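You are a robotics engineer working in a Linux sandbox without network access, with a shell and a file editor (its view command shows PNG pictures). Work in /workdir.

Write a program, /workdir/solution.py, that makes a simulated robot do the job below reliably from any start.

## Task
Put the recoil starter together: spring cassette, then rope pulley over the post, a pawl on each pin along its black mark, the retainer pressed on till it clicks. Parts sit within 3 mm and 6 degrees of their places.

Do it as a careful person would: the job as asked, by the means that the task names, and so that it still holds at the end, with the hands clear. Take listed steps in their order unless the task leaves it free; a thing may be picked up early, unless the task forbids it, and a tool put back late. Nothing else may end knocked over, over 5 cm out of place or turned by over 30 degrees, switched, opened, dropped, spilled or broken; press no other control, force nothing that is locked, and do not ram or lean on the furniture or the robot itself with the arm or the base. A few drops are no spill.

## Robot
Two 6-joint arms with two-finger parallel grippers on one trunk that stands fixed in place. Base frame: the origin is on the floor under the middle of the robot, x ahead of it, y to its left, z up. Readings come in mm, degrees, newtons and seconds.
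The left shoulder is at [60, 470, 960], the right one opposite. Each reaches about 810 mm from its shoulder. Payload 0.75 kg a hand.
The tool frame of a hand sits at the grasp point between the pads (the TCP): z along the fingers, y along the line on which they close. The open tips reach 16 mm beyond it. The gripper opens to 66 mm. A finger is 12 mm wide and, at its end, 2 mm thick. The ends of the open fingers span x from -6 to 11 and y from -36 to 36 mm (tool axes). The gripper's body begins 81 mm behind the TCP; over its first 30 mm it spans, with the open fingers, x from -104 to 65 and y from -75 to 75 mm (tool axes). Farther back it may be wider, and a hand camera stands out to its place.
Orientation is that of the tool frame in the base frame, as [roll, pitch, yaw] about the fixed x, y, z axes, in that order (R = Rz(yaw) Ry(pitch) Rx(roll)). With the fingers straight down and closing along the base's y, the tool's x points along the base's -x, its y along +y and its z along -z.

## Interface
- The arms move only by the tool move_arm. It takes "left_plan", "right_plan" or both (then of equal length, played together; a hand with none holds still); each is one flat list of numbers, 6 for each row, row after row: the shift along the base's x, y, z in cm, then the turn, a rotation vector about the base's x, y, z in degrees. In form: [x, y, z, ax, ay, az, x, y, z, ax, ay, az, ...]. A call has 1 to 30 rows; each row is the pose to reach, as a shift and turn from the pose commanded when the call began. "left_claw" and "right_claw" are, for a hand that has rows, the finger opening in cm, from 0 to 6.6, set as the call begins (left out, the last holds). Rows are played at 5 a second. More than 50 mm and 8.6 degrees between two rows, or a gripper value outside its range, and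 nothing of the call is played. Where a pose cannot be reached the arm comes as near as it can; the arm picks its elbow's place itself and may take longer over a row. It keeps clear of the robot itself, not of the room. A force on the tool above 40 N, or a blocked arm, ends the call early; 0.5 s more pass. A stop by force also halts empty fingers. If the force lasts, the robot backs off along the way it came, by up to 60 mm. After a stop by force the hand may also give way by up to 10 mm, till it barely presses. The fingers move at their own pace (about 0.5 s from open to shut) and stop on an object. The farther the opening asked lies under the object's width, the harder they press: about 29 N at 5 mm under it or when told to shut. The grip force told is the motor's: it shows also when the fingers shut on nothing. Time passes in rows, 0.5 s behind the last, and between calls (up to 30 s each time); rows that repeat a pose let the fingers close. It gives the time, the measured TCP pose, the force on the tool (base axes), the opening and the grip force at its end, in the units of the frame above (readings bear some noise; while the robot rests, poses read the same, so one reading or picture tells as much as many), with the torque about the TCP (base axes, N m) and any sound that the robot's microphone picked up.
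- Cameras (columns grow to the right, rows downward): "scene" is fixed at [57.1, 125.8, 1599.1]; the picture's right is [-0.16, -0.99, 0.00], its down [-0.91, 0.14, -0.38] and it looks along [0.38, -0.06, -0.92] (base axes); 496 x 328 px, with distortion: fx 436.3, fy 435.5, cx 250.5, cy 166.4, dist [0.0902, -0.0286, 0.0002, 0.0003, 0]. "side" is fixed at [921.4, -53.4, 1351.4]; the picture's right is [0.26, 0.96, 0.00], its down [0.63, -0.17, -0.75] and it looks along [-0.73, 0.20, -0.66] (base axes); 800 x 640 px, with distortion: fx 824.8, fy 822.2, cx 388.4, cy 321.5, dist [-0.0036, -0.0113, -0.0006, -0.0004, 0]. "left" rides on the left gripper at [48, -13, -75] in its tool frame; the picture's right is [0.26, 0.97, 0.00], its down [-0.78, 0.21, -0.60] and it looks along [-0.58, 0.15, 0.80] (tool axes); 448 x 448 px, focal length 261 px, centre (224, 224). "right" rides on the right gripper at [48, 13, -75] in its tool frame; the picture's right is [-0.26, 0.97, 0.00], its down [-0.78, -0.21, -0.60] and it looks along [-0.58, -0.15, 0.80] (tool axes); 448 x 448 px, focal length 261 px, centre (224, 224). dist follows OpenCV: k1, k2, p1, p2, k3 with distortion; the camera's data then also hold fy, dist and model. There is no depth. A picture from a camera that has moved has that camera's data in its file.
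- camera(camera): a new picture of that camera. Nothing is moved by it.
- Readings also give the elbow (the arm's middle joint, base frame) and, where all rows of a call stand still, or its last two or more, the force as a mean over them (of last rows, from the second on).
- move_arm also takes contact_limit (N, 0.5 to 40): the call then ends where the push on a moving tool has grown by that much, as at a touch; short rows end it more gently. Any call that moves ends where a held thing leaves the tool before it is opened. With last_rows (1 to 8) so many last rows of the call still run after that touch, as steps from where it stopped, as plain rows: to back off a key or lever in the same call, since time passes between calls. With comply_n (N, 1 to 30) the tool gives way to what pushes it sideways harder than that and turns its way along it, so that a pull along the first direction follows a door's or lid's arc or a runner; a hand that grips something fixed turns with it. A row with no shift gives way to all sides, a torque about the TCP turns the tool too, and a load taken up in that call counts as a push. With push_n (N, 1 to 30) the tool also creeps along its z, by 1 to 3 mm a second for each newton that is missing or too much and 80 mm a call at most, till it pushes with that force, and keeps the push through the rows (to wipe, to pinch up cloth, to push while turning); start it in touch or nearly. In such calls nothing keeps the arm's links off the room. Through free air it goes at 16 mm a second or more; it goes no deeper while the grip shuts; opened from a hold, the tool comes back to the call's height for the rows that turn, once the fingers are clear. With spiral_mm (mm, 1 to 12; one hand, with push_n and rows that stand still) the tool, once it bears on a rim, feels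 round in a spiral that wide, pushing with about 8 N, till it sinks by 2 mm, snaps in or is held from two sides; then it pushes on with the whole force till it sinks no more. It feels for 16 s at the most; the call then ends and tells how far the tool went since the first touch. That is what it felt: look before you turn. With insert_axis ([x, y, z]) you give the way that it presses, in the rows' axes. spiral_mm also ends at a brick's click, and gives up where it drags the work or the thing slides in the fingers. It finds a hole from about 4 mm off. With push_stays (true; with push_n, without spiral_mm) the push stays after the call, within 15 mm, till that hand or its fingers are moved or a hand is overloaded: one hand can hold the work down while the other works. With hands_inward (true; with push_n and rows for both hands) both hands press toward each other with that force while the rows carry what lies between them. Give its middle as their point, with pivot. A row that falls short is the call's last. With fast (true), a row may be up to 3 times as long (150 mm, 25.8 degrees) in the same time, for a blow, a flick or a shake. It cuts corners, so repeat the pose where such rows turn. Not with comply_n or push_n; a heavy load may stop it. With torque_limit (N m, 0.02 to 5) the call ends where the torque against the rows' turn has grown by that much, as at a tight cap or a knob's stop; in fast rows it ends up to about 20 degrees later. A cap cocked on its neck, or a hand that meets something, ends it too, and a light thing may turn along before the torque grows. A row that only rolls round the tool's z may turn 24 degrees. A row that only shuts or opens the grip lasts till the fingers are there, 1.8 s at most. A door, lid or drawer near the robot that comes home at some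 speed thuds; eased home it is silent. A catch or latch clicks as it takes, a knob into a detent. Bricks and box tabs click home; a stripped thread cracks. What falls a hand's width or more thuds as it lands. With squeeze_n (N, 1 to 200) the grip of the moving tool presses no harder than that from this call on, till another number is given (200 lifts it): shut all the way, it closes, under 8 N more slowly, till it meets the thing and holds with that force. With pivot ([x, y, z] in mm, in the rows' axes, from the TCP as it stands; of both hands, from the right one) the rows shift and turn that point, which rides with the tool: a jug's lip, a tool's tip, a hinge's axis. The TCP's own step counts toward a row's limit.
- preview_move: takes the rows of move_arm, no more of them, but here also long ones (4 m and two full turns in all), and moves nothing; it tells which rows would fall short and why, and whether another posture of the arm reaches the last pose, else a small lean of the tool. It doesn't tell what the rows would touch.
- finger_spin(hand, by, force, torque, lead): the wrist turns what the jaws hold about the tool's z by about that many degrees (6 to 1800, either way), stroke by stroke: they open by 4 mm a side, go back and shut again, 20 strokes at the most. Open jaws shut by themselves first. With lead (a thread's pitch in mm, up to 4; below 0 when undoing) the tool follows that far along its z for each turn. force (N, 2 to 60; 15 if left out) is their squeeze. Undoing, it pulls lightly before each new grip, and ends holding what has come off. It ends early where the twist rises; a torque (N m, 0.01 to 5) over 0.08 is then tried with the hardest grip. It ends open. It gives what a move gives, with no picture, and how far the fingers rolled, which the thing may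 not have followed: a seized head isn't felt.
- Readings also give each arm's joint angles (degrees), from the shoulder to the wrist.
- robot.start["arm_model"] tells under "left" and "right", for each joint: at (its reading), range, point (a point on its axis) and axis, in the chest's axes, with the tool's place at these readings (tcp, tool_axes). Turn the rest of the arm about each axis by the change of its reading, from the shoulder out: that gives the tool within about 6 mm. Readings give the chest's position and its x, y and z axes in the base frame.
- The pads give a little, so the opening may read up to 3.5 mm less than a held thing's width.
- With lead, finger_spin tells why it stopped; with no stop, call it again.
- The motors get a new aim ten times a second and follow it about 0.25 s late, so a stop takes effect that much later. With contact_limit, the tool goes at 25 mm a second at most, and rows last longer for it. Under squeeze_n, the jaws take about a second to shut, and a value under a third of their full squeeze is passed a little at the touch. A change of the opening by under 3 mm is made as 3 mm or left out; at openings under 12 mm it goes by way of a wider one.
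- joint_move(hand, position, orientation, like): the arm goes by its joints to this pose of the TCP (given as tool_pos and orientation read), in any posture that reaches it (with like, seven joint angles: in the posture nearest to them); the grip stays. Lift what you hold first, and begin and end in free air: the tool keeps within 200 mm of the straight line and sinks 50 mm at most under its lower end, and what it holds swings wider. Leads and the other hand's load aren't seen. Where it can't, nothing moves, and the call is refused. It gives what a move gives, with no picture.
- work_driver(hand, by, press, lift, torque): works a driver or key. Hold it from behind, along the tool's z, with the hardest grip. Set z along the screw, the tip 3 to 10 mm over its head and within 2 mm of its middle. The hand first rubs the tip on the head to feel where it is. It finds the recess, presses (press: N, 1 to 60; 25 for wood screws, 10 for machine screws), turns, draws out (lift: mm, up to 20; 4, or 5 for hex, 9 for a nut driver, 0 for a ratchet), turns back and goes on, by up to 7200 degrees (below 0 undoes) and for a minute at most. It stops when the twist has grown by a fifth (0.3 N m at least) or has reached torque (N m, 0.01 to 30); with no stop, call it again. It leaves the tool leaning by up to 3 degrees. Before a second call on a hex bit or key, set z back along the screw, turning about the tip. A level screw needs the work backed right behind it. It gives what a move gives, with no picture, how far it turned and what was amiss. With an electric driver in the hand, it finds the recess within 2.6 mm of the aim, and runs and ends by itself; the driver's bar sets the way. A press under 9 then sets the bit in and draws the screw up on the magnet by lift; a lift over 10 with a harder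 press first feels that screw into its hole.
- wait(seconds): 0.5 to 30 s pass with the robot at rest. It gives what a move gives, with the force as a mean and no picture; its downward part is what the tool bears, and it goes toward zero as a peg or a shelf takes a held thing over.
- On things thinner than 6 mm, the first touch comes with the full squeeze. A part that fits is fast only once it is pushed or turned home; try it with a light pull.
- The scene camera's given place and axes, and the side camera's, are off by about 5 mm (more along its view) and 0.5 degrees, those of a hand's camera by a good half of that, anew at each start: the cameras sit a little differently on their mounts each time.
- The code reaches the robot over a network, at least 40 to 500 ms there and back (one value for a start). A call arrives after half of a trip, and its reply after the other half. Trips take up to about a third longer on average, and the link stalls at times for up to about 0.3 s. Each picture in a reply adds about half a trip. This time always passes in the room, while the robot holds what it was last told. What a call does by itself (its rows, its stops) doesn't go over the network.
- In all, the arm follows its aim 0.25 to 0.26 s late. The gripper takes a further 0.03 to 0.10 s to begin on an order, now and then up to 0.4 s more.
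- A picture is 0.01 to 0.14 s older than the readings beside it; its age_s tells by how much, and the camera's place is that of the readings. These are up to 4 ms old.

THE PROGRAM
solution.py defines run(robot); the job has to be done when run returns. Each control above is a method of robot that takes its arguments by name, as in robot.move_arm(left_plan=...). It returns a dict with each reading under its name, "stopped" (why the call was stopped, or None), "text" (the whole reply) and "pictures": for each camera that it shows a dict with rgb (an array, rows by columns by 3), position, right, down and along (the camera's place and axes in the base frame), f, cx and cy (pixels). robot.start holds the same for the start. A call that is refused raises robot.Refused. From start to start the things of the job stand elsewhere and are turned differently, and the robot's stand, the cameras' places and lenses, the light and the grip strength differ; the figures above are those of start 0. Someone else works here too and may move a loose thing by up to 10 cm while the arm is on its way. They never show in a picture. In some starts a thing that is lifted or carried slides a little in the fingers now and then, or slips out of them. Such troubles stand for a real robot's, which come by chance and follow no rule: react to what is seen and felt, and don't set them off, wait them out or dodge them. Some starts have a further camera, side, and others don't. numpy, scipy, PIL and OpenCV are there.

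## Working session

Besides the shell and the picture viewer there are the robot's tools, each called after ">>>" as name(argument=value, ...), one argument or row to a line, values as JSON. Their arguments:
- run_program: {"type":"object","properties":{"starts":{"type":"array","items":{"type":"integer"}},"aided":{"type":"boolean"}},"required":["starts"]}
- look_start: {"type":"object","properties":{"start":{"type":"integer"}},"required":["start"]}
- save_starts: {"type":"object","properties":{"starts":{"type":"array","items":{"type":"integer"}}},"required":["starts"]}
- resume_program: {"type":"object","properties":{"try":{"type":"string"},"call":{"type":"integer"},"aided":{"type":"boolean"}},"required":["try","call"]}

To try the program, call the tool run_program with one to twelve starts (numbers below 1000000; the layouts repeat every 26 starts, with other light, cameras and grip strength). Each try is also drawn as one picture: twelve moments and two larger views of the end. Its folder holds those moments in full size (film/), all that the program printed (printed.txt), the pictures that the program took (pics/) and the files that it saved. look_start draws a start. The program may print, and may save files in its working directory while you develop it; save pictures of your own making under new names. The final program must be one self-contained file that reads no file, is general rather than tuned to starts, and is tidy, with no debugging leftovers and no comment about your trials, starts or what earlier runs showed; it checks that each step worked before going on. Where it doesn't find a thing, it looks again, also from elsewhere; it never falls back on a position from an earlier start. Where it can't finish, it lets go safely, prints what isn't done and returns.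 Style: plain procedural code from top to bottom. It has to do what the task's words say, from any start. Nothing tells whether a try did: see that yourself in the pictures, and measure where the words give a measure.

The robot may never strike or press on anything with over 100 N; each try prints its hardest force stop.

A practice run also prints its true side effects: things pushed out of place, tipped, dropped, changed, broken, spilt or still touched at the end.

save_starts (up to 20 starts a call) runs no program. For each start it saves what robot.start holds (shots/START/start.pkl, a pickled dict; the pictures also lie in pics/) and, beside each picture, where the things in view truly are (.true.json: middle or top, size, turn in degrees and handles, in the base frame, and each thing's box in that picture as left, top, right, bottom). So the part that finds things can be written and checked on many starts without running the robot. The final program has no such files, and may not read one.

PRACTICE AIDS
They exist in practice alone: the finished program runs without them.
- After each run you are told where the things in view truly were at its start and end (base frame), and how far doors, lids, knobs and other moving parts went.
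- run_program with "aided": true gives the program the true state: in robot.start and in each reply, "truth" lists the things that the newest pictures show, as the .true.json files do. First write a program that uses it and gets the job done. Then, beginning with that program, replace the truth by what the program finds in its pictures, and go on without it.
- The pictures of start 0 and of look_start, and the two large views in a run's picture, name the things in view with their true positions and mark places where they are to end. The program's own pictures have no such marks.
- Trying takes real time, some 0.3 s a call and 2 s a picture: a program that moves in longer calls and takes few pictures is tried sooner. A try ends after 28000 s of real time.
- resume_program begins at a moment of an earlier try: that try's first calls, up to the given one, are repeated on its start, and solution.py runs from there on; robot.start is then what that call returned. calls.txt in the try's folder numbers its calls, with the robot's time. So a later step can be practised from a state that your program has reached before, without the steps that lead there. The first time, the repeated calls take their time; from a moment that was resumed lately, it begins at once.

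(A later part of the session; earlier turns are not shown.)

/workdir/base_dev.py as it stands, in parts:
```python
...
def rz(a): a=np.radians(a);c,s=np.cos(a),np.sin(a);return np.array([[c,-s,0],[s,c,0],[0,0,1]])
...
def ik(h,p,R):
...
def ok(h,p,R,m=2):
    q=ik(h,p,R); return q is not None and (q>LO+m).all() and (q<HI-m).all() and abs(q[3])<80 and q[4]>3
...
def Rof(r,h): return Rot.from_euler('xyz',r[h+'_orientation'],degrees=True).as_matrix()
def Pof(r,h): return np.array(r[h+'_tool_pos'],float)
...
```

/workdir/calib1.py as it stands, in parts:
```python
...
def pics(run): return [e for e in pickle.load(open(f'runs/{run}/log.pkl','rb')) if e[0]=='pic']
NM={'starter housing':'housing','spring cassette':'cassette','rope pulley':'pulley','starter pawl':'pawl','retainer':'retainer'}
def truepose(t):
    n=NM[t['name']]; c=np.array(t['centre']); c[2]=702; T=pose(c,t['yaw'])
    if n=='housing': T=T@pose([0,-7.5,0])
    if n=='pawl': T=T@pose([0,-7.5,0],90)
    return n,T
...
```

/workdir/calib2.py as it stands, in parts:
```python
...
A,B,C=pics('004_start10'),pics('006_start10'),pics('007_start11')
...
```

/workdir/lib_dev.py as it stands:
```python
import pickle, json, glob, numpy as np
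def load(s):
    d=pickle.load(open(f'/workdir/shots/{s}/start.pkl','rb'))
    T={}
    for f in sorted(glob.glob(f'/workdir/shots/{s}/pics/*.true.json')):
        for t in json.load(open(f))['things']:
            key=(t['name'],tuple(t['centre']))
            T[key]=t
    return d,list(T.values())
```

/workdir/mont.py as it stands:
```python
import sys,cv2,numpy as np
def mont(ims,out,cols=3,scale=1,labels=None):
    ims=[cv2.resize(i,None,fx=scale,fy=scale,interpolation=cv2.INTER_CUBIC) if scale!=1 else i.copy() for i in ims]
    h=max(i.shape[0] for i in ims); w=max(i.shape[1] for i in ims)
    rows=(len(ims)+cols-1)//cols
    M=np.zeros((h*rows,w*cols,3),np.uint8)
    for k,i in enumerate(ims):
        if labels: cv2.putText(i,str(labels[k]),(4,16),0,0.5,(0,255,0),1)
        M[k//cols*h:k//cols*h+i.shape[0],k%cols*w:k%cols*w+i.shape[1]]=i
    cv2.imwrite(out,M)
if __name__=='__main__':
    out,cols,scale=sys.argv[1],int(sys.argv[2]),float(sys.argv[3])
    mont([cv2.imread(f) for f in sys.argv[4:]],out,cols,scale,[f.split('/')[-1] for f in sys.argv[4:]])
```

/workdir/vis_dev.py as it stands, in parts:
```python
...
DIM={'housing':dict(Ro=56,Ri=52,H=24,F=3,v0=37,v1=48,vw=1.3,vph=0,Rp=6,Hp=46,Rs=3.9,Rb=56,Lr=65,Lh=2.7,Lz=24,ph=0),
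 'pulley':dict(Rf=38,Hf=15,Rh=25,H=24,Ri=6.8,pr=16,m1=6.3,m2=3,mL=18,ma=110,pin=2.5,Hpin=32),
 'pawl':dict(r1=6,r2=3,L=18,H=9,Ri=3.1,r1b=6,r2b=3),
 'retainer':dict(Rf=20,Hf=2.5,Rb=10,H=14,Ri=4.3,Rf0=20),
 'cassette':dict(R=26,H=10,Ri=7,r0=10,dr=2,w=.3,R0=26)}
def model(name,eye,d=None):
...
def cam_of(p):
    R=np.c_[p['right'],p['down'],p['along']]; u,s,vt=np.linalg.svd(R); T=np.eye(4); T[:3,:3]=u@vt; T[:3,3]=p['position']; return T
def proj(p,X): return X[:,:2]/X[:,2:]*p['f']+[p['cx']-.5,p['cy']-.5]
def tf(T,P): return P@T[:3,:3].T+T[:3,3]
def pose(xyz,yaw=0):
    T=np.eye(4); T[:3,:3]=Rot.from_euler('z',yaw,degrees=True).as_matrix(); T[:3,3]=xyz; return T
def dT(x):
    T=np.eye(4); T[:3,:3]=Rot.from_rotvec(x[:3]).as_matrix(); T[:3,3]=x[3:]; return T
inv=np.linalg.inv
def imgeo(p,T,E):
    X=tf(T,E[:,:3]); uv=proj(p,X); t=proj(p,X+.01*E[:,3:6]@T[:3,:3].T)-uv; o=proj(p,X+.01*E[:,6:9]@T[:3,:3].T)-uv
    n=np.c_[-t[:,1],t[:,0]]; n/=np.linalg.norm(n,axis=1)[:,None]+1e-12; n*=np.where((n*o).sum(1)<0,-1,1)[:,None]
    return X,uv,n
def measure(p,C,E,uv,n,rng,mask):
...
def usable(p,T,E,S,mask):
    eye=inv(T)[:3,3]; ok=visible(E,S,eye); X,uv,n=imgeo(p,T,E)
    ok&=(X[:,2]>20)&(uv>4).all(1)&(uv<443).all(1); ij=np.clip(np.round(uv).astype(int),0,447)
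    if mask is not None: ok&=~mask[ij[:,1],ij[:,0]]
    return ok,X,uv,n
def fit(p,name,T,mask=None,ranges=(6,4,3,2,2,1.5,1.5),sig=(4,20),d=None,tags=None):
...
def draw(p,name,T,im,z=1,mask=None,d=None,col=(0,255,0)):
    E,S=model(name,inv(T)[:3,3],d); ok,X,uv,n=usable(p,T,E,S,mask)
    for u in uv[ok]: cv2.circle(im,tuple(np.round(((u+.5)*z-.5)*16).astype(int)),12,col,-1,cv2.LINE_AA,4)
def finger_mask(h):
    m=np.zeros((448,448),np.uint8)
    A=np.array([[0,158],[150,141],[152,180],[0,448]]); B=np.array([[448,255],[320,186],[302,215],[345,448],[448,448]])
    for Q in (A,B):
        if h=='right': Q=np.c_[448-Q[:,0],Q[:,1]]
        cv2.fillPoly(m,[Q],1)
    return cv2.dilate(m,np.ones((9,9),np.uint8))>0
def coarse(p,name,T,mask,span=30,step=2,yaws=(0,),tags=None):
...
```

View /workdir/pics/m.png

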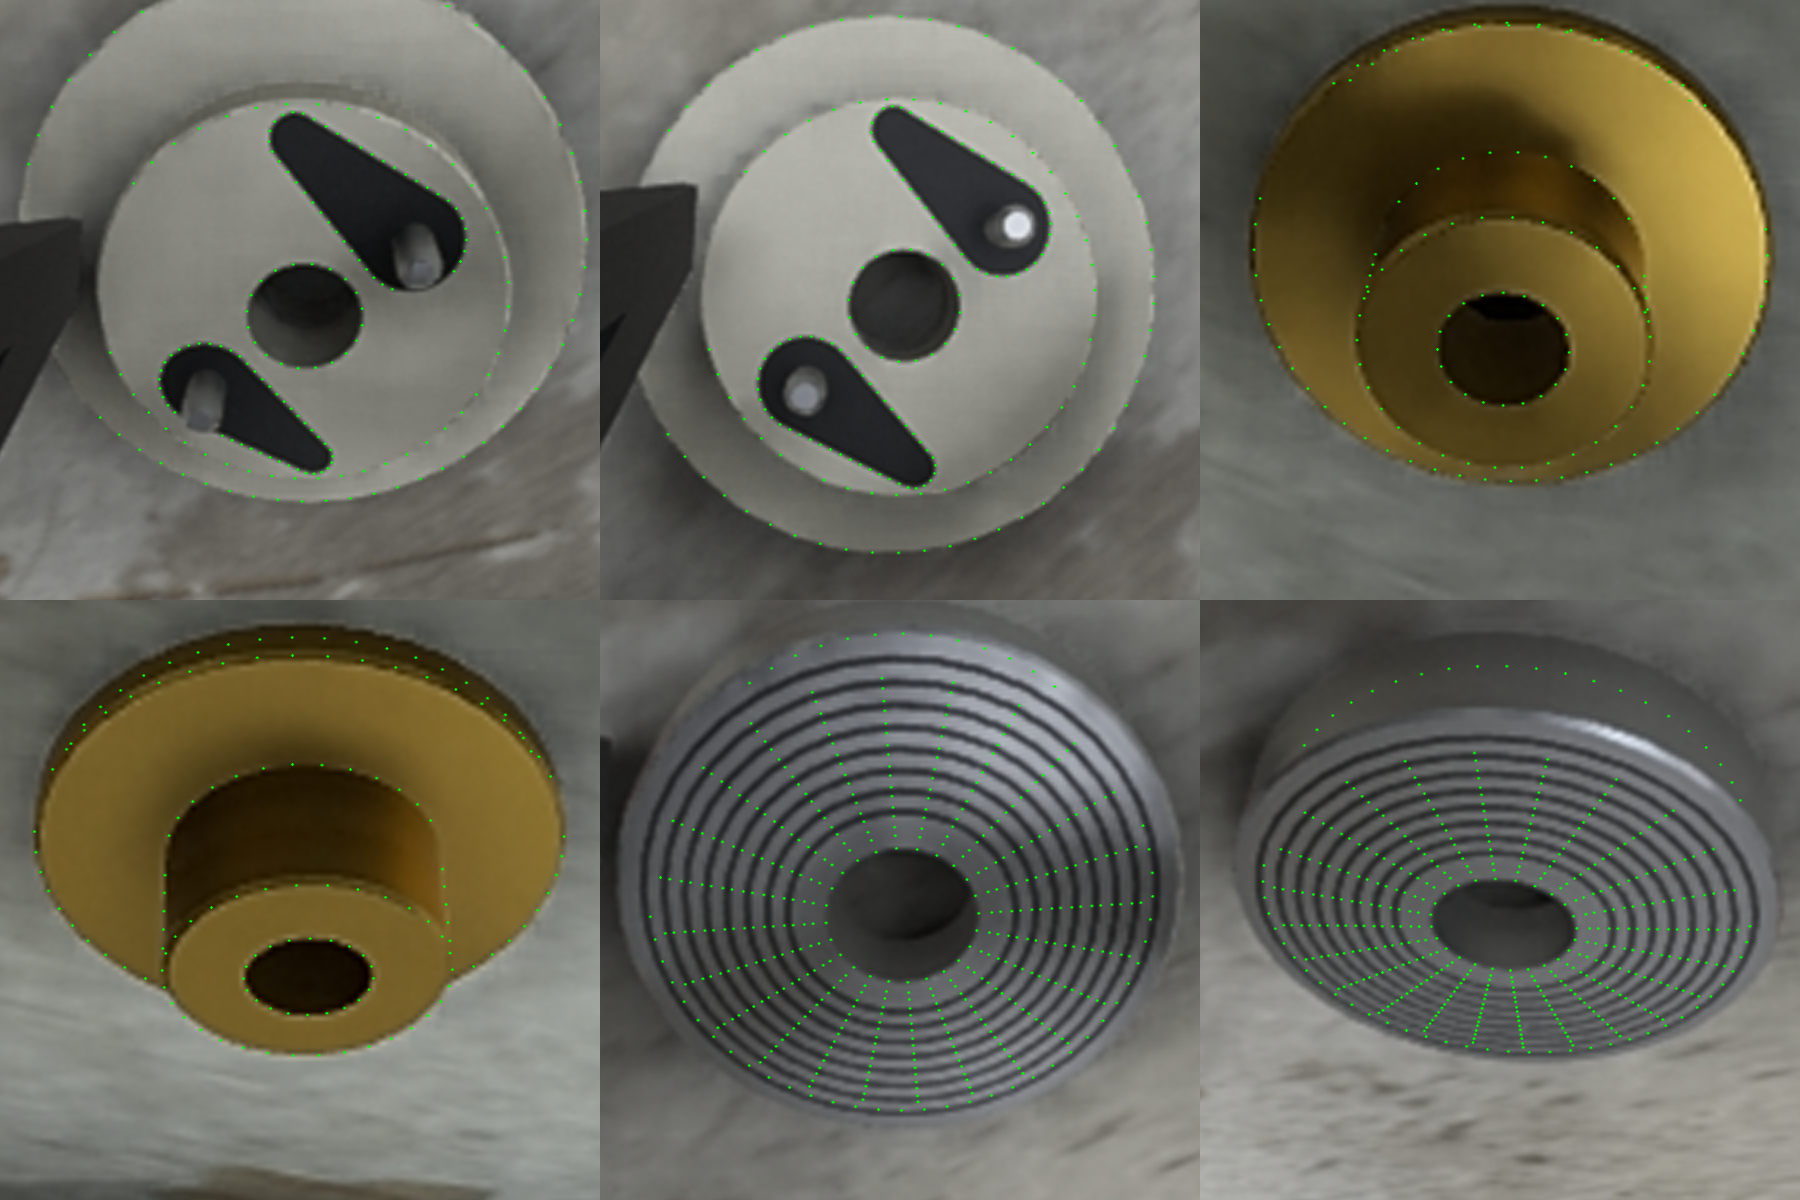

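```bash
cd /workdir; cat > calib4.py <<'E'
from calib2 import *
import vis_dev
from base_dev import ik,Pof,Rof
np.set_printoptions(precision=2,suppress=True,linewidth=200)
DIM['pulley'].update({'Rf': 37, 'Hf': 14.82, 'Rh': 25.26, 'H': 24, 'Ri': 7.22, 'pr': 16.17, 'm1': 6.27, 'm2': 2.87, 'mL': 17.98, 'ma': 101.9})
DIM['retainer'].update({'Rf': 20, 'Hf': 3, 'Rb': 10.5, 'H': 13.8, 'Ri': 4.73, 'Rf0': 20})
DIM['cassette'].update({'R': 26.2, 'H': 10, 'Ri': 7.3, 'r0': 10.87, 'dr': 1.907, 'w': 0.42, 'R0': 26.3})
DIM['pawl'].update({'r1': 6.0, 'r2': 2.5, 'L': 18.5, 'H': 9, 'Ri': 2.85, 'r1b': 6.1, 'r2b': 2.6})
DIM['housing'].update({'Ro': 56, 'Ri': 52.41, 'H': 21.11, 'F': 3, 'v0': 36.29, 'v1': 49.64, 'vw': 1.54, 'vph': 0, 'Rp': 7.02, 'Hp': 46, 'Rs': 3.34, 'Rb': 56, 'Lr': 63.65, 'Lh': 2.68, 'Lz': 21.1, 'ph': 0})
objs={}; cams=[]; obs=[]
for e in A+B+C[:19]:
    p=e[4]; W=cam_of(p); m=finger_mask(e[2]); cand=[]
    for t in e[5]:
        if t['name'] not in NM: continue
        nm,To=truepose(t)
        if nm=='housing': To=To@pose([-2,-14,0])
        key=(nm,tuple(t['centre'])); objs.setdefault(key,To); X=tf(inv(W),To[None,:3,3])
        u=proj(p,X)[0]
        if X[0,2]>0 and (u>5).all() and (u<443).all() and np.linalg.norm(X)<{'pawl':260,'retainer':300}.get(nm,380) and not m[int(u[1]),int(u[0])]: cand.append((np.linalg.norm(X)*(1+np.linalg.norm(u-224)/300),key))
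    cand.sort(); got=[]; Wc=None
    for _,key in cand:
        nm=key[0]; best=[]
        for dz in ((0,5,10) if Wc is None else (0,)):
            T=inv(W if Wc is None else Wc)@objs[key]@pose([0,0,dz]); T1,s=coarse(p,nm,T,m,span=20 if Wc is None else 12,step=1,yaws={'housing':(-4,0,4)}.get(nm,(0,)),tags=[1,2,3] if nm=='cassette' and np.linalg.norm(T[:3,3])>200 else None)
            T2,q,n=fit(p,nm,T1,m,ranges=(4,3,2,2,1.5,1.5,1.2),sig=(4,20) if Wc is None else (1,6)); best.append((q,s,n,T2))
        q,s,n,T2=max(best,key=lambda b:b[0])
        if q>.62 and n>50:
            got.append((key,T2))
            if Wc is None: Wc=objs[key]@inv(T2)
    if got:
        cams.append([e,W,Wc,m]); obs+=[(len(cams)-1,k,T) for k,T in got]
    print(e[1],[k[0] for k,T in got],end='; ')
print()
keys=sorted({k for _,k,_ in obs}); names=list(DIM)
M=[]
for ci,k,T in obs:
    p=cams[ci][0][4]; m=cams[ci][3]; E,S=model(k[0],inv(T)[:3,3]); ok,X,uv,n=usable(p,T,E,S,m); off,st=measure(p,p['C'],E[ok],uv[ok],n[ok],1.5,m)
    M.append((E[ok,:3],uv[ok]+off[:,None]*n[ok],n[ok],np.sqrt(np.clip(st/.15,0,1))*(st>.03)*min(1,(150/ok.sum())**.5)))
def unpack(x):
    sc=dict(zip(names,x[:5])); zz=dict(zip(names,x[5:10])); o={k:objs[k]@pose([*x[10+3*i:][:2],zz[k[0]]],x[10+3*i+2]) for i,k in enumerate(keys)}; b=10+3*len(keys)
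    return sc,o,[c[2]@dT(x[b+6*i:][:6]) for i,c in enumerate(cams)]
def res(x):
    sc,o,Ws=unpack(x); r=[]
    for (ci,k,T),(P,t,n,w) in zip(obs,M): r.append(w*((proj(cams[ci][0][4],tf(inv(Ws[ci])@o[k],P*(1+sc[k[0]])))-t)*n).sum(1))
    r=np.concatenate(r); r=np.sign(r)*np.sqrt(np.sqrt(1+(r/.4)**2)-1)*.4*1.414
    pr=[x[10+3*i:][:3]*([.05,.05,1] if k[0]=='housing' else [1,1,1]) for i,k in enumerate(keys)]
    cp=[Rot.from_matrix(Wc[:3,:3]@c[1][:3,:3].T).as_rotvec(degrees=True)*.01 for Wc,c in zip(Ws,cams)]
    return np.r_[r,np.ravel(pr),x[5:10]*[.1,.1,3,3,3],np.ravel(cp)]
s=least_squares(res,np.zeros(10+3*len(keys)+6*len(cams)),x_scale=np.r_[[.01]*5,np.ones(5+3*len(keys)),np.tile([.01]*3+[1]*3,len(cams))],max_nfev=30)
sc,o,Ws=unpack(s.x); print(names,s.x[:5]*100,s.x[5:10],s.cost,len(s.fun))
for i,k in enumerate(keys): print(k,s.x[10+3*i:][:3])
out=[]
for i,(c,Wc) in enumerate(zip(cams,Ws)):
    e=c[0]; h=e[2]; Tt=np.eye(4); Tt[:3,:3]=Rof(e[3],h); Tt[:3,3]=Pof(e[3],h); Tr=Wc@inv(c[1])@Tt; q=ik(h,Tt[:3,3],Tt[:3,:3]); q2=ik(h,Tr[:3,3],Tr[:3,:3])
    from base_dev import rz
    Z=rz(-q[0]); n=sum(o_[0]==i for o_ in obs)
    print(f'{e[1]:14s}',h[0],n,'q',q.round(0),'dp',Z@(Tr[:3,3]-Tt[:3,3]),'drot',Z@Rot.from_matrix(Tr[:3,:3]@Tt[:3,:3].T).as_rotvec(degrees=True))
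    out.append((e[1],h,n,Tt,Tr))
pickle.dump(out,open('errs.pkl','wb'))
E
time OMP_NUM_THREADS=2 python3 calib4.py
```

```text
housing_-35_0 ['housing', 'retainer']; housing_0_-80 ['housing']; housing_0_0 ['housing', 'cassette']; housing_0_80 ['housing']; ret_-35_0 ['retainer']; ret_0_-80 ['retainer']; ret_0_0 ['retainer']; ret_0_80 ['retainer', 'housing']; pulley_-35_0 ['pulley', 'cassette']; pulley_0_-80 ['pulley', 'housing']; pulley_0_0 ['pulley', 'cassette']; pulley_0_80 ['pulley']; cas_0_-80 ['cassette', 'pawl', 'pawl']; cas_0_0 ['cassette', 'pawl', 'pawl']; cas_0_80 ['cassette', 'pawl', 'pawl']; pawl_0_-80 ['pawl', 'cassette']; pawl_0_0 ['pawl', 'cassette']; post_a ['pawl', 'cassette']; post_b ['cassette']; post_c ['housing', 'pawl']; ret_a ['retainer']; ret_b ['retainer']; pul_a ['pulley', 'cassette']; pul_c ['pulley', 'cassette']; pul_d ['pulley']; cas_a ['cassette']; cas_b ['cassette']; pawl_a ['pawl', 'cassette']; pawl_b ['pawl']; pawl_c ['pawl', 'cassette', 'retainer', 'housing']; far ['housing', 'pulley']; post_a ['housing', 'pawl', 'pawl']; post_b ['pawl']; post_c ['housing', 'pawl', 'pawl']; post_d ['housing', 'retainer']; post_e ['housing']; post_f ['pulley']; post_g []; far2 ['housing']; far3 ['housing', 'pulley']; far ['housing', 'pulley']; post_a ['housing', 'pulley', 'cassette']; post_b []; post_d ['housing']; post_e ['housing']; post_f ['housing']; post_g ['housing']; far2 ['housing', 'pulley']; far3 ['housing', 'pulley']; 
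['housing', 'pulley', 'pawl', 'retainer', 'cassette'] [-0.86  5.17  2.59  4.36  4.42] [ 1.02 -2.29  0.2  -0.18 -0.01] 493.2378426016772 18972
('cassette', (342.0, 250.0, 707.0)) [ 0.26 -0.01  0.  ]
('cassette', (437.0, 88.0, 707.0)) [-0.34  0.61 -0.29]
('housing', (271.0, 70.0, 729.0)) [ 2.08 11.07 -0.09]
('housing', (292.0, -155.0, 729.0)) [ 1.27 10.83  0.15]
('housing', (298.0, -79.0, 729.0)) [ 1.5  10.76 -0.44]
('housing', (331.0, 30.0, 729.0)) [ 2.1  11.78  0.32]
('pawl', (411.0, -99.0, 706.0)) [-0.46 -0.13 -0.09]
('pawl', (443.0, 17.0, 706.0)) [-0.27  0.39 -0.05]
('pawl', (454.0, -43.0, 706.0)) [-0.17  0.06  0.22]
('pawl', (525.0, 122.0, 706.0)) [-0.27  0.21 -0.16]
('pulley', (299.0, 122.0, 718.0)) [-0.05  0.37  0.53]
('pulley', (395.0, 157.0, 718.0)) [ 0.7   0.24 -0.13]
('retainer', (441.0, -186.0, 709.0)) [ 0.33 -0.37 -0.27]
('retainer', (507.0, 65.0, 709.0)) [-0.23 -0.23 -0.01]
housing_-35_0  r 2 q [ 58.  62.  46.   1. 107.   1.] dp [-0.24 -3.97 -6.18] drot [-3.39  1.45  2.73]
housing_0_-80  r 1 q [64. 36. 88. -1. 55. 86.] dp [ 1.37 -7.87 -6.68] drot [-3.38  1.5   3.83]
housing_0_0    r 2 q [ 59.  28. 103.   1.  49.   1.] dp [ 1.3  -2.45 -7.03] drot [-3.24  1.52  4.14]
housing_0_80   r 1 q [ 52.  34.  93.   1.  55. -86.] dp [-3.32 -1.03 -5.77] drot [-3.77  1.57  3.98]
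ret_-35_0      r 1 q [ 38.  63.  44.   2. 108.   1.] dp [ 0.87 -0.15 -0.41] drot [-3.88  1.16 -0.16]
ret_0_-80      r 1 q [45. 38. 86. -1. 56. 89.] dp [  3.21 -10.26  -5.42] drot [-1.97  1.27  1.86]
ret_0_0        r 1 q [ 39.  27. 106.   1.  47.   1.] dp [-0.26  5.41 -4.26] drot [-3.88 -0.22  0.61]
ret_0_80       r 2 q [ 29.  34.  93.   1.  55. -89.] dp [-3.52  0.47 -2.04] drot [-3.81  1.04  3.73]
pulley_-35_0   l 2 q [-56.  52.  70.  -1.  93.  -1.] dp [-2.31  2.1  -5.1 ] drot [2.52 1.2  0.16]
pulley_0_-80   l 2 q [-50.  29. 106.  -1.  46.  87.] dp [-2.98  1.03 -5.81] drot [ 2.46  1.08 -0.21]
pulley_0_0     l 2 q [-56.  25. 114.  -1.  41.   0.] dp [-0.54  0.55 -6.53] drot [ 1.58  1.35 -0.13]
pulley_0_80    l 1 q [-61.  31. 101.   1.  47. -87.] dp [ 1.11  3.96 -6.75] drot [1.23 0.64 0.  ]
cas_0_-80      l 3 q [-40.  46.  73.  -1.  62.  86.] dp [-2.16  1.19 -3.37] drot [2.3  1.63 0.17]
cas_0_0        l 3 q [-46.  40.  85.  -1.  55.  -0.] dp [-0.41 -0.6  -6.  ] drot [1.88 1.14 0.17]
cas_0_80       l 3 q [-51.  51.  63.   1.  66. -86.] dp [ 1.14  2.94 -6.71] drot [1.93 0.3  0.27]
pawl_0_-80     l 2 q [-45.  60.  46.  -1.  75.  85.] dp [-2.69  1.93 -6.66] drot [1.74 1.51 0.65]
pawl_0_0       l 2 q [-51.  51.  65.  -1.  64.  -0.] dp [-0.6   0.12 -7.34] drot [2.17 0.74 0.2 ]
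post_a         r 2 q [57. 40. 90.  1. 50. -1.] dp [  1.54  -6.23 -10.74] drot [-3.33  0.67  5.23]
post_b         r 1 q [ 57.  30. 115.   8.  10.  -9.] dp [ 1.89 22.69 -5.76] drot [-2.49  1.56  0.14]
post_c         r 2 q [57. 59. 54.  1. 92. -0.] dp [ 0.3  -4.9  -6.93] drot [-3.51  1.66  3.04]
ret_a          r 1 q [36. 45. 88.  2. 48. -2.] dp [ 1.09  1.05 -3.62] drot [-3.54  0.95  0.07]
ret_b          r 1 q [ 36.  36. 112.  11.   8. -11.] dp [ 1.48  7.52 -4.38] drot [-3.09 -0.01  8.7 ]
pul_a          l 2 q [-55.  34. 103.  -1.  42.   1.] dp [-0.28  0.73 -7.14] drot [ 1.61  1.17 -0.09]
pul_c          l 2 q [-55.  50.  75.  -1.  80.   0.] dp [-1.88  2.24 -5.9 ] drot [2.3  1.26 0.13]
pul_d          l 1 q [-56.  34. 103.   1.  42. -71.] dp [ 1.46  3.13 -6.89] drot [ 1.18  0.81 -0.18]
cas_a          l 1 q [-45.  54.  67.  -1.  59.   1.] dp [-0.14 -0.44 -5.98] drot [1.98 1.19 2.47]
cas_b          l 1 q [-45.  42.  97.  -3.  16.   4.] dp [ 1.96 -3.71 -6.5 ] drot [0.82 1.18 3.42]
pawl_a         l 2 q [-49.  62.  51.  -1.  62.   1.] dp [-0.18  0.09 -7.28] drot [1.82 1.25 0.32]
pawl_b         l 1 q [-50.  50.  81.  -3.  21.   2.] dp [ 1.21 -2.72 -6.98] drot [ 1.46  1.16 -0.2 ]
pawl_c         l 4 q [-49.  63.  50.  -2.  68.  61.] dp [-2.5   1.12 -6.73] drot [2.48 1.35 0.36]
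far            l 2 q [-58.  30.  89.  -1.  62.   1.] dp [-6.7   8.34  3.15] drot [-2.83  2.33  2.91]
post_a         l 3 q [-58.  49.  72.  -1.  59.   1.] dp [-6.67  9.39  3.63] drot [-2.58  2.09  3.02]
post_b         l 1 q [-58.  36. 101.  -3.  18.   3.] dp [-3.07 31.3  -5.99] drot [-4.86  0.97 -2.23]
post_c         l 3 q [-58.  57.  54.  -1.  84.   1.] dp [-6.03  7.87  5.64] drot [-2.56  2.13  2.57]
post_d         l 2 q [-58.  43.  76.   0.  60. -60.] dp [-6.69  9.1   3.14] drot [-2.68  2.    3.01]
post_e         l 1 q [-58.  45.  74.  -1.  63.  61.] dp [-6.32  9.02  3.8 ] drot [-2.64  2.32  2.92]
post_f         l 1 q [ -58.   45.   74.    1.   62. -131.] dp [-6.39  9.02  4.17] drot [-2.68  1.91  3.07]
far2           l 1 q [-58.  26. 110.  -1.  43.   1.] dp [-6.52  8.92  3.73] drot [-2.31  2.56  3.62]
far3           l 2 q [-58.  33.  77.  -1.  71.   1.] dp [-6.67  8.28  3.08] drot [-3.    2.26  2.52]
far            r 2 q [67. 39. 71.  1. 70. -1.] dp [ 7.29  8.19 -2.32] drot [ 2.14 -3.25 -3.9 ]
post_a         r 3 q [68. 61. 48.  1. 72. -1.] dp [ 6.89  6.77 -2.45] drot [ 2.22 -3.3  -3.85]
post_d         r 1 q [ 68.  57.  50.   1.  75. -61.] dp [ 8.27  9.93 -2.53] drot [ 2.12 -3.52 -3.77]
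post_e         r 1 q [68. 55. 53. -0. 71. 60.] dp [ 4.55  6.97 -2.44] drot [ 2.62 -3.09 -3.78]
post_f         r 1 q [  68.   58.   48.    0.   77. -130.] dp [ 6.15 12.49 -2.84] drot [ 2.35 -3.76 -3.64]
post_g         r 1 q [ 68.  56.  51.  -1.  74. 130.] dp [ 2.7   9.73 -3.13] drot [ 2.79 -3.63 -3.63]
far2           r 2 q [67. 30. 96.  1. 54. -1.] dp [ 7.36  7.74 -1.78] drot [ 1.75 -3.25 -4.56]
far3           r 2 q [68. 45. 54.  0. 82. -1.] dp [ 7.77  8.54 -2.37] drot [ 2.34 -3.16 -3.33]
real	1m10.302s
user	1m18.502s
sys	0m2.803s
```

```bash
cd /workdir; cat >> vis_dev.py <<'E'
DIM['pulley'].update({'Rf': 38.9, 'Hf': 13.3, 'Rh': 26.6, 'H': 23, 'Ri': 7.6, 'pr': 17.0, 'm1': 6.6, 'm2': 3.02, 'mL': 18.92, 'ma': 101.9})
DIM['retainer'].update({'Rf': 20.9, 'Hf': 2.9, 'Rb': 10.95, 'H': 14.1, 'Ri': 4.94, 'Rf0': 20.9})
DIM['cassette'].update({'R': 27.4, 'H': 10.3, 'Ri': 7.62, 'r0': 11.35, 'dr': 1.991, 'w': 0.43, 'R0': 27.5})
DIM['pawl'].update({'r1': 6.12, 'r2': 2.56, 'L': 19, 'H': 9.2, 'Ri': 2.92, 'r1b': 6.2, 'r2b': 2.65})
DIM['housing'].update({'Ro': 55.7, 'Ri': 52.1, 'H': 22, 'F': 4, 'v0': 36.1, 'v1': 49.35, 'vw': 1.53, 'vph': 0, 'Rp': 7.0, 'Hp': 46, 'Rs': 3.3, 'Rb': 56, 'Lr': 63.3, 'Lh': 2.66, 'Lz': 22, 'ph': 0})
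E
sed -i 's/T=T@pose(\[0,-7.5,0\])$/T=T@pose([0,-10.5,0])/' calib1.py
python3 - <<'E'
from calib1 import *
from base_dev import ik,Pof,Rof,rz
np.set_printoptions(precision=2,suppress=True,linewidth=200)
C=pics('007_start11'); T=None
for e in C[19:]:
    p=e[4]; W=cam_of(p); m=finger_mask(e[2]); To=[truepose(t)[1] for t in e[5] if t['name']=='starter housing'][0]
    if T is None: T,s=coarse(p,'housing',inv(W)@To,m,span=24,step=1,yaws=(-4,0,4))
    else: T=inv(W)@Wp@T
    T,q,n=fit(p,'housing',T,m); Wp=W; h='right'
    Tt=np.eye(4); Tt[:3,:3]=Rof(e[3],h); Tt[:3,3]=Pof(e[3],h); Tr=To@inv(T)@inv(W)@Tt; qq=ik(h,Tt[:3,3],Tt[:3,:3]); Z=rz(-qq[0])
    if e[1]=='waist' or e is C[19] or np.random.rand()<.4: print(e[1],round(q,2),qq[0].round(2),Z@(Tr[:3,3]-Tt[:3,3]),Z@Rot.from_matrix(Tr[:3,:3]@Tt[:3,:3].T).as_rotvec(degrees=True))
from lib_dev import load
for h in ('left',):
    I=np.array([load(s)[0]['pictures'][h]['rgb'] for s in range(26)])
    med=np.median(I,0).astype(np.uint8)
    g=lambda x:(255*(x/255.)**.6).astype(np.uint8)[:,:,::-1]
    mont([g(med),g(C[1][4]['rgb']),g(pics('004_start10')[13][4]['rgb'])],'pics/m.png',3,1.4)
E
```

```text
rep 0.95 68.09 [ 6.81  7.23 -2.14] [ 2.21 -3.35 -3.66]
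rep 0.94 68.03 [ 6.96  7.53 -2.16] [ 2.18 -3.36 -3.7 ]
rep 0.94 68.3 [ 6.71  7.53 -2.03] [ 2.17 -3.37 -3.66]
rep 0.94 67.95 [ 6.69  7.4  -2.25] [ 2.11 -3.37 -3.69]
rep 0.93 68.08 [ 6.99  7.6  -2.2 ] [ 2.14 -3.37 -3.72]
rep 0.93 68.18 [ 6.66  7.32 -2.36] [ 2.14 -3.42 -3.65]
rep 0.94 68.07 [ 6.96  7.5  -2.5 ] [ 2.13 -3.41 -3.64]
waist 0.94 68.17 [ 6.86  7.64 -2.6 ] [ 2.1  -3.37 -3.68]
waist 0.94 68.49 [ 6.84  7.8  -2.57] [ 2.08 -3.34 -3.71]
waist 0.96 68.82 [ 6.98  7.64 -2.42] [ 2.12 -3.35 -3.71]
waist 0.94 69.16 [ 6.84  7.63 -2.47] [ 2.08 -3.37 -3.71]
waist 0.92 69.18 [ 6.78  7.67 -2.45] [ 2.05 -3.41 -3.72]
waist 0.95 69.14 [ 6.92  7.66 -2.46] [ 2.11 -3.39 -3.72]
waist 0.93 68.81 [ 6.89  7.5  -2.49] [ 2.11 -3.36 -3.71]
waist 0.93 68.58 [ 6.56  7.58 -2.69] [ 2.09 -3.35 -3.72]
waist 0.93 68.28 [ 6.81  7.42 -2.33] [ 2.09 -3.37 -3.72]
waist 0.94 68.0 [ 6.51  7.62 -2.35] [ 2.04 -3.4  -3.71]
waist 0.94 67.98 [ 6.49  7.59 -2.28] [ 2.06 -3.38 -3.7 ]
waist 0.93 67.98 [ 7.03  7.77 -2.35] [ 2.09 -3.35 -3.73]
```

View /workdir/pics/m.png

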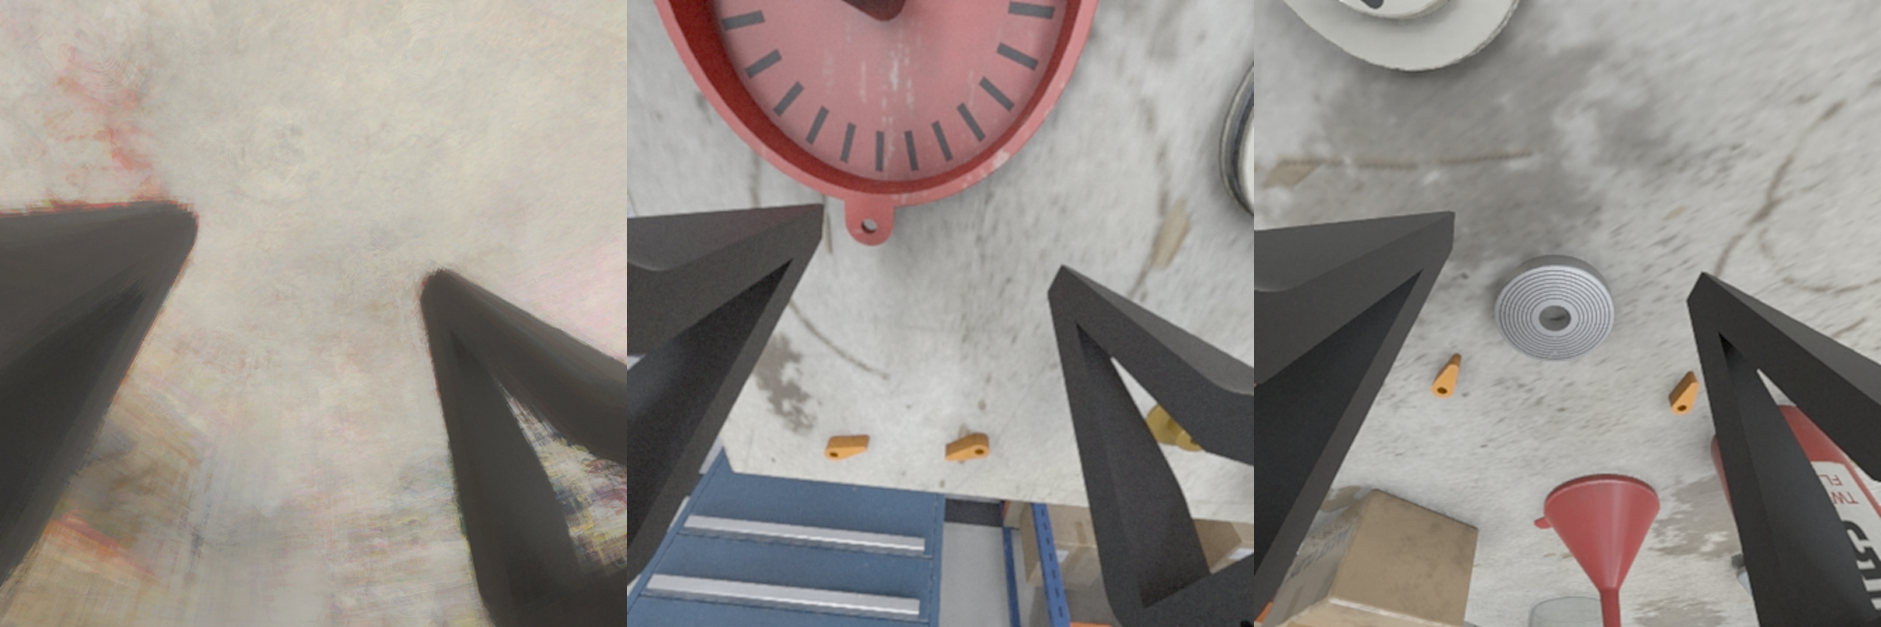

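```bash
cd /workdir; cat > calib5.py <<'E'
from calib1 import *
import vis_dev
from lib_dev import load
from base_dev import Pof,Rof
from scipy.optimize import least_squares
np.set_printoptions(precision=2,suppress=True,linewidth=200)
def tool(r,h):
    T=np.eye(4); T[:3,:3]=Rof(r,h); T[:3,3]=Pof(r,h); return T
D=[]
for s in range(26):
    d,_=load(s)
    for h in ('left','right'):
        p=d['pictures'][h]; D.append((h,p,inv(tool(d,h))@cam_of(p)))
for h in ('left','right'):
    Z=np.array([x[2] for x in D if x[0]==h]); print(h,Z.mean(0)[:3].tolist(),Z.std(0)[:3,3]); print({round(x[1]['f'],1) for x in D})
h,p,TC=D[0]
def back(u,y):
    r=TC[:3,:3]@[(u[0]-223.5)/p['f'],(u[1]-223.5)/p['f'],1]; return TC[:3,3]+r*(y-TC[1,3])/r[1]
for u,y in (((142,149),-33),((141,170),-33),((313,193),33),((302,212),33),((0,160),-45),((0,420),-33),((448,268),45),((345,440),33)): print(u,back(u,y))
# segments for the finger nearer to the camera and the farther one, given for the left hand
seg={'a':[(142,149,-33),(70,155,-40)],'b':[(142,149,-33),(141,170,-33)],'c':[(141,170,-33),(70,295,-33)],'d':[(313,193,35),(380,230,40)],'e':[(313,193,33),(302,212,33)],'f':[(302,212,33),(323,326,33)]}
P0=np.array([[back(u[:2],u[2]) for u in s] for s in seg.values()])
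def fingers(P,h):
    rows=[]
    for i,(a,b) in enumerate(P):
        t=(b-a)/np.linalg.norm(b-a); out=np.array([[1,0,0],[0,1,.5],[-1,0,0],[1,0,0],[0,-1,.5],[-1,0,0]][i],float)
        for k in (np.linspace(.2,.8,6) if i%3==1 else np.linspace(.06,1,14)): rows.append([*(a+(b-a)*k),*t,*out,0,1,0,i])
    E=np.array(rows)
    if h=='right': E[:,[1,4,7]]*=-1
    return E
old=vis_dev.model; cur={'P':P0}
vis_dev.model=lambda n,eye,d=None:(fingers(cur['P'],n),[])
for it in range(3):
    views=[]
    for h,p,TC in D:
        best=[]
        for dx in (-6,0,6):
          for dy in (-5,0,5):
            T,q,n=fit(p,h,inv(TC)@pose([dx,dy,0]),None,ranges=(10,6,4,2,1.5),sig=(.3,4)); best.append((q,T))
        q,T=max(best,key=lambda b:b[0])
        if q>.5+.1*it: 
            E=fingers(cur['P'],h); X,uv,n=imgeo(p,T,E); off,st=measure(p,p['C'],E,uv,n,2,None); views.append((h,p,TC,T,uv+n*off[:,None],n,(st>.1)*1.,q))
    def res(x):
        P=cur['P'].copy(); P[:,:,[0,2]]+=x[:24].reshape(6,2,2); r=[x[:24]*.02]
        for i,(h,p,TC,T,t,n,w,q) in enumerate(views):
            T2=T@dT(x[24+6*i:][:6]); e=((proj(p,tf(T2,fingers(P,h)[:,:3]))-t)*n).sum(1)*w; e=np.sign(e)*np.sqrt(np.sqrt(1+(e/.3)**2)-1)*.4
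            Dd=inv(TC)@inv(T2); r+=[e,Dd[:3,3]*.1,Rot.from_matrix(Dd[:3,:3]).as_rotvec(degrees=True)*1]
        return np.concatenate(r)
    s=least_squares(res,np.zeros(24+6*len(views)),x_scale=np.r_[np.ones(24),np.tile([.01]*3+[1]*3,len(views))],max_nfev=8)
    cur['P']=cur['P'].copy(); cur['P'][:,:,[0,2]]+=s.x[:24].reshape(6,2,2)
    dd=np.array([inv(v[3]@dT(s.x[24+6*i:][:6]))[:3,3]-v[2][:3,3] for i,v in enumerate(views)])
    print(len(views),np.mean([v[-1] for v in views]),s.cost,dd.mean(0),dd.std(0),np.abs(dd).max(0))
print(np.round(cur['P'],2).tolist())
E
time OMP_NUM_THREADS=2 python3 calib5.py
```

```text
left [[0.25617128066595607, -0.7756832100061903, -0.5767927693517968, 48.52698278245953], [0.9666307209822771, 0.20566124650567744, 0.15273242581933097, -12.665224513486525], [0.00015176847146566665, -0.5966714850117365, 0.8024843377173407, -74.45199795522662]] [0.78 0.92 0.16]
{261.3}
right [[-0.25610342037678036, -0.7757408965066491, -0.5767452641415955, 48.41859360799056], [0.9666485111672165, -0.2055252611193478, -0.1528018888313665, 12.94596978084203], [-1.4416596260732565e-06, -0.5966432719150231, 0.8025051750983838, -74.41430861679093]] [0.56 0.51 0.17]
{261.3}
(142, 149) [  7.13 -33.    15.97]
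(141, 170) [ -1.81 -33.    17.16]
(313, 193) [ 7.16 33.   14.04]
(302, 212) [-2.47 33.   14.64]
(0, 160) [ 21.36 -45.   -33.58]
(0, 420) [ -3.67 -33.   -61.39]
(448, 268) [ 19.42  45.   -34.15]
(345, 440) [-18.94  33.   -55.89]
51 0.6908881199538639 91.9406071607884 [-0.01 -0.34  0.07] [2.43 2.12 3.19] [5.21 4.68 7.96]
46 0.7668313478547728 81.04757687837007 [0.01 0.33 0.01] [2.5  2.49 3.01] [6.13 7.03 8.88]
41 0.8009594928703508 53.806977113591564 [-0.02 -0.17  0.03] [2.32 1.87 2.56] [5.27 4.42 5.41]
[[[8.35, -33.0, 20.94], [14.19, -40.0, -2.57]], [[-11.88, -33.0, 20.41], [-28.09, -33.0, 17.5]], [[0.04, -33.0, -21.73], [-9.24, -33.0, -132.93]], [[4.1, 35.0, 30.39], [7.89, 40.0, 14.17]], [[61.51, 33.0, 22.16], [45.41, 33.0, 20.11]], [[-10.35, 33.0, -18.57], [-26.05, 33.0, -94.01]]]
real	3m0.424s
user	3m4.486s
sys	0m0.396s
```

```bash
cd /workdir; python3 - <<'E'
s=open('calib5.py').read()
s=s.replace("P=cur['P'].copy(); P[:,:,[0,2]]+=x[:24].reshape(6,2,2); r=[x[:24]*.02]","P=cur['P']+x[:12].reshape(6,2,1)*NN[:,None]; r=[x[:24]*.02]")
s=s.replace("cur['P']=cur['P'].copy(); cur['P'][:,:,[0,2]]+=s.x[:24].reshape(6,2,2)","cur['P']=cur['P']+s.x[:12].reshape(6,2,1)*NN[:,None]")
s=s.replace("old=vis_dev.model;","NN=np.cross(P0[:,1]-P0[:,0],[0,1,0]); NN/=np.linalg.norm(NN,axis=1)[:,None]\nold=vis_dev.model;")
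s=s.replace("max_nfev=8)","max_nfev=8,jac_sparsity=SP(views),tr_options={'atol':1e-10,'btol':1e-10})")
s=s.replace("for it in range(3):","""def SP(views):
    from scipy.sparse import lil_matrix
    m=74; A=lil_matrix((24+m*len(views),24+6*len(views))); A[:,:24]=1
    for i in range(len(views)): A[24+m*i:24+m*i+m,24+6*i:30+6*i]=1
    return A
for it in range(3):""")
s+='''
ims=[]
for i in (0,5,12,21):
    h,p,TC,T=views[i][:4]; T=T@dT(s.x[24+6*i:][:6]); im=cv2.resize((255*(p['rgb'][:,:,::-1]/255)**.6).astype(np.uint8),None,fx=2,fy=2,interpolation=cv2.INTER_CUBIC); draw(p,h,T,im,2); ims.append(im[250:700,100:800])
mont(ims,'pics/m.png',2)
'''
open('calib5.py','w').write(s)
E
time OMP_NUM_THREADS=1 python3 calib5.py | tail -4
```

```text
51 0.6908881199538639 96.16170184484871 [-0.07 -0.32  0.15] [2.42 2.01 3.24] [5.37 4.33 8.1 ]
50 0.8438235294117648 75.03235596084498 [-0.11 -0.14  0.03] [2.25 1.51 2.83] [5.   4.56 7.48]
48 0.8887867647058824 62.99896768454857 [-0.09 -0.3   0.03] [2.26 1.49 2.99] [5.17 5.04 7.7 ]
[[[9.3, -33.0, 16.63], [19.86, -40.0, -20.27]], [[8.27, -33.0, 24.5], [-0.96, -33.0, 23.5]], [[-1.49, -33.0, 17.16], [-6.37, -33.0, -40.08]], [[7.96, 35.0, 18.56], [17.6, 40.0, -16.5]], [[7.32, 33.0, 16.66], [-2.35, 33.0, 16.65]], [[-1.79, 33.0, 14.48], [-11.23, 33.0, -30.86]]]
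real	0m38.695s
user	0m38.091s
sys	0m0.277s
```

View /workdir/pics/m.png

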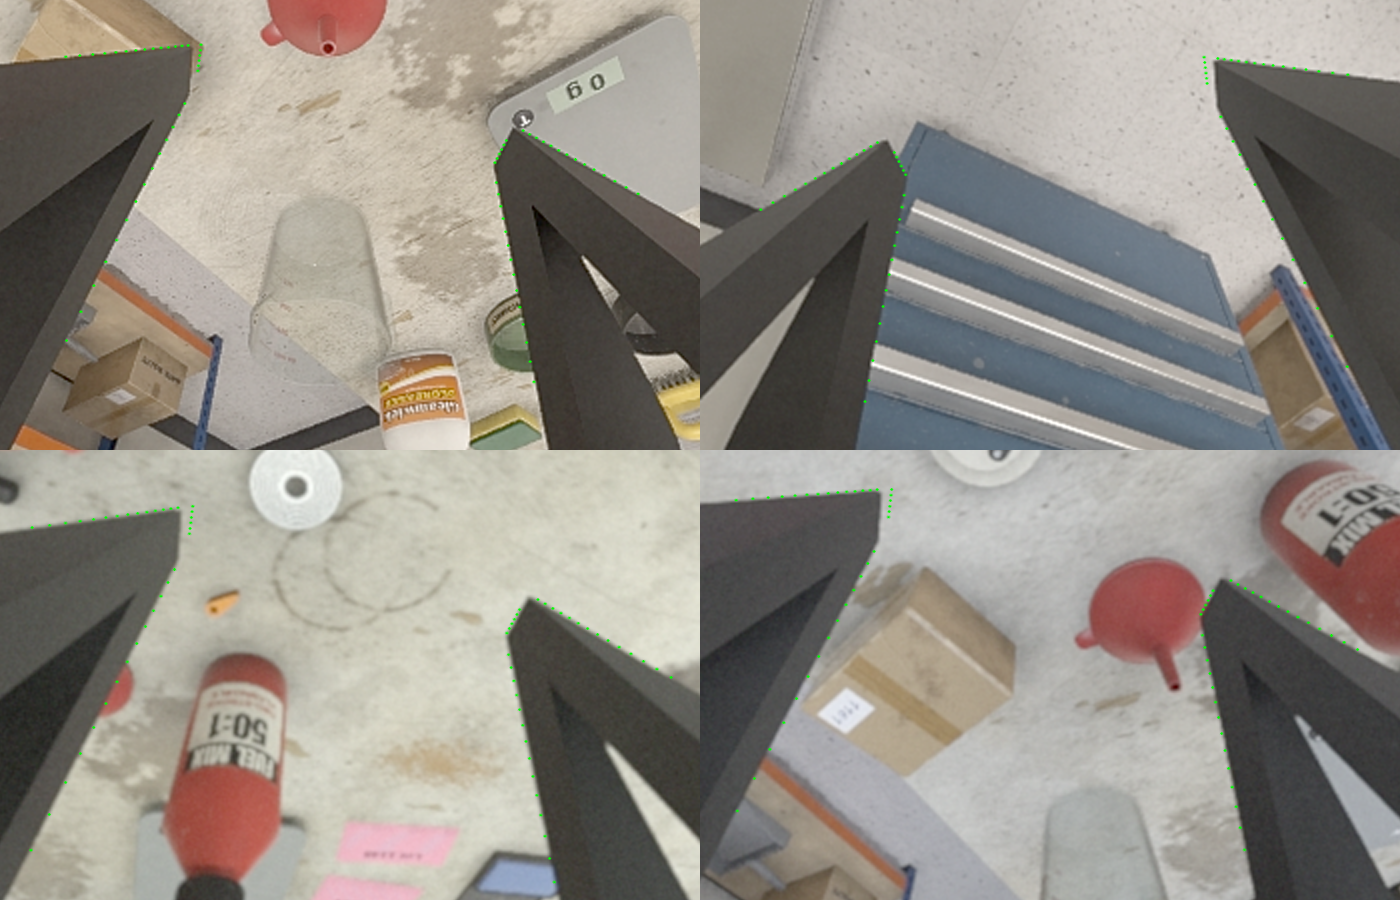

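```bash
cd /workdir; python3 - <<'E'
s=open('calib5.py').read()
s=s.replace("NN=np.cross(","P0=np.array([[[9.3, -33.0, 16.63], [19.86, -40.0, -20.27]], [[8.3, -33.0, 16.3], [-1.6, -33.0, 16.3]], [[-1.49, -33.0, 17.16], [-6.37, -33.0, -40.08]], [[7.96, 35.0, 18.56], [17.6, 40.0, -16.5]], [[8, 33.0, 16.3], [-1.6, 33.0, 16.3]], [[-1.79, 33.0, 14.48], [-11.23, 33.0, -30.86]]])\nNN=np.cross(")
s=s.replace("old=vis_dev.model;","NN[[1,4]]=[0,1,0]\nold=vis_dev.model;")
s=s.replace("[[1,0,0],[0,1,.5],[-1,0,0],[1,0,0],[0,-1,.5],[-1,0,0]]","[[1,0,0],[0,1,0],[-1,0,0],[1,0,0],[0,-1,0],[-1,0,0]]")
s=s.replace("if q>.5+.1*it","if q>.7+.07*it")
s+="print([round(v[-1],2) for v in views]); print([(d['left_gripper_width'],d['right_gripper_width']) for d in [load(s)[0] for s in range(10)]])"
open('calib5.py','w').write(s)
E
time OMP_NUM_THREADS=1 python3 calib5.py | tail -6
```

```text
50 0.9317647058823529 63.511967653345216 [ 0.03 -0.22  0.29] [2.26 1.46 2.82] [5.05 5.24 6.85]
47 0.955569461827284 55.096129681332116 [ 0.09 -0.27  0.02] [2.27 1.33 2.74] [5.11 4.99 6.9 ]
45 0.961437908496732 49.01774978547154 [ 0.07 -0.28  0.04] [2.22 1.35 2.72] [5.15 5.03 6.78]
[[[9.46, -33.0, 16.68], [20.04, -40.0, -20.22]], [[8.3, -32.85, 16.3], [-1.6, -32.74, 16.3]], [[-1.38, -33.0, 17.15], [-6.17, -33.0, -40.1]], [[8.09, 35.0, 18.59], [17.72, 40.0, -16.47]], [[8.0, 32.66, 16.3], [-1.6, 32.65, 16.3]], [[-1.83, 33.0, 14.49], [-11.28, 33.0, -30.85]]]
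[1.0, 0.97, 0.99, 1.0, 0.97, 0.97, 0.99, 1.0, 0.96, 0.94, 0.96, 0.99, 0.99, 0.97, 0.91, 0.99, 0.97, 1.0, 0.88, 0.99, 1.0, 0.93, 0.88, 0.93, 0.93, 0.99, 0.9, 0.93, 0.97, 0.97, 1.0, 0.93, 0.99, 0.87, 0.97, 0.96, 1.0, 0.87, 0.97, 0.96, 0.99, 0.99, 1.0, 0.99, 0.99]
[(65.9, 65.9), (66.1, 66.1), (65.9, 65.9), (66.0, 66.0), (66.0, 66.0), (66.0, 66.0), (65.9, 65.9), (66.0, 66.0), (66.0, 66.0), (66.0, 66.0)]
real	0m39.040s
user	0m37.329s
sys	0m1.326s
```

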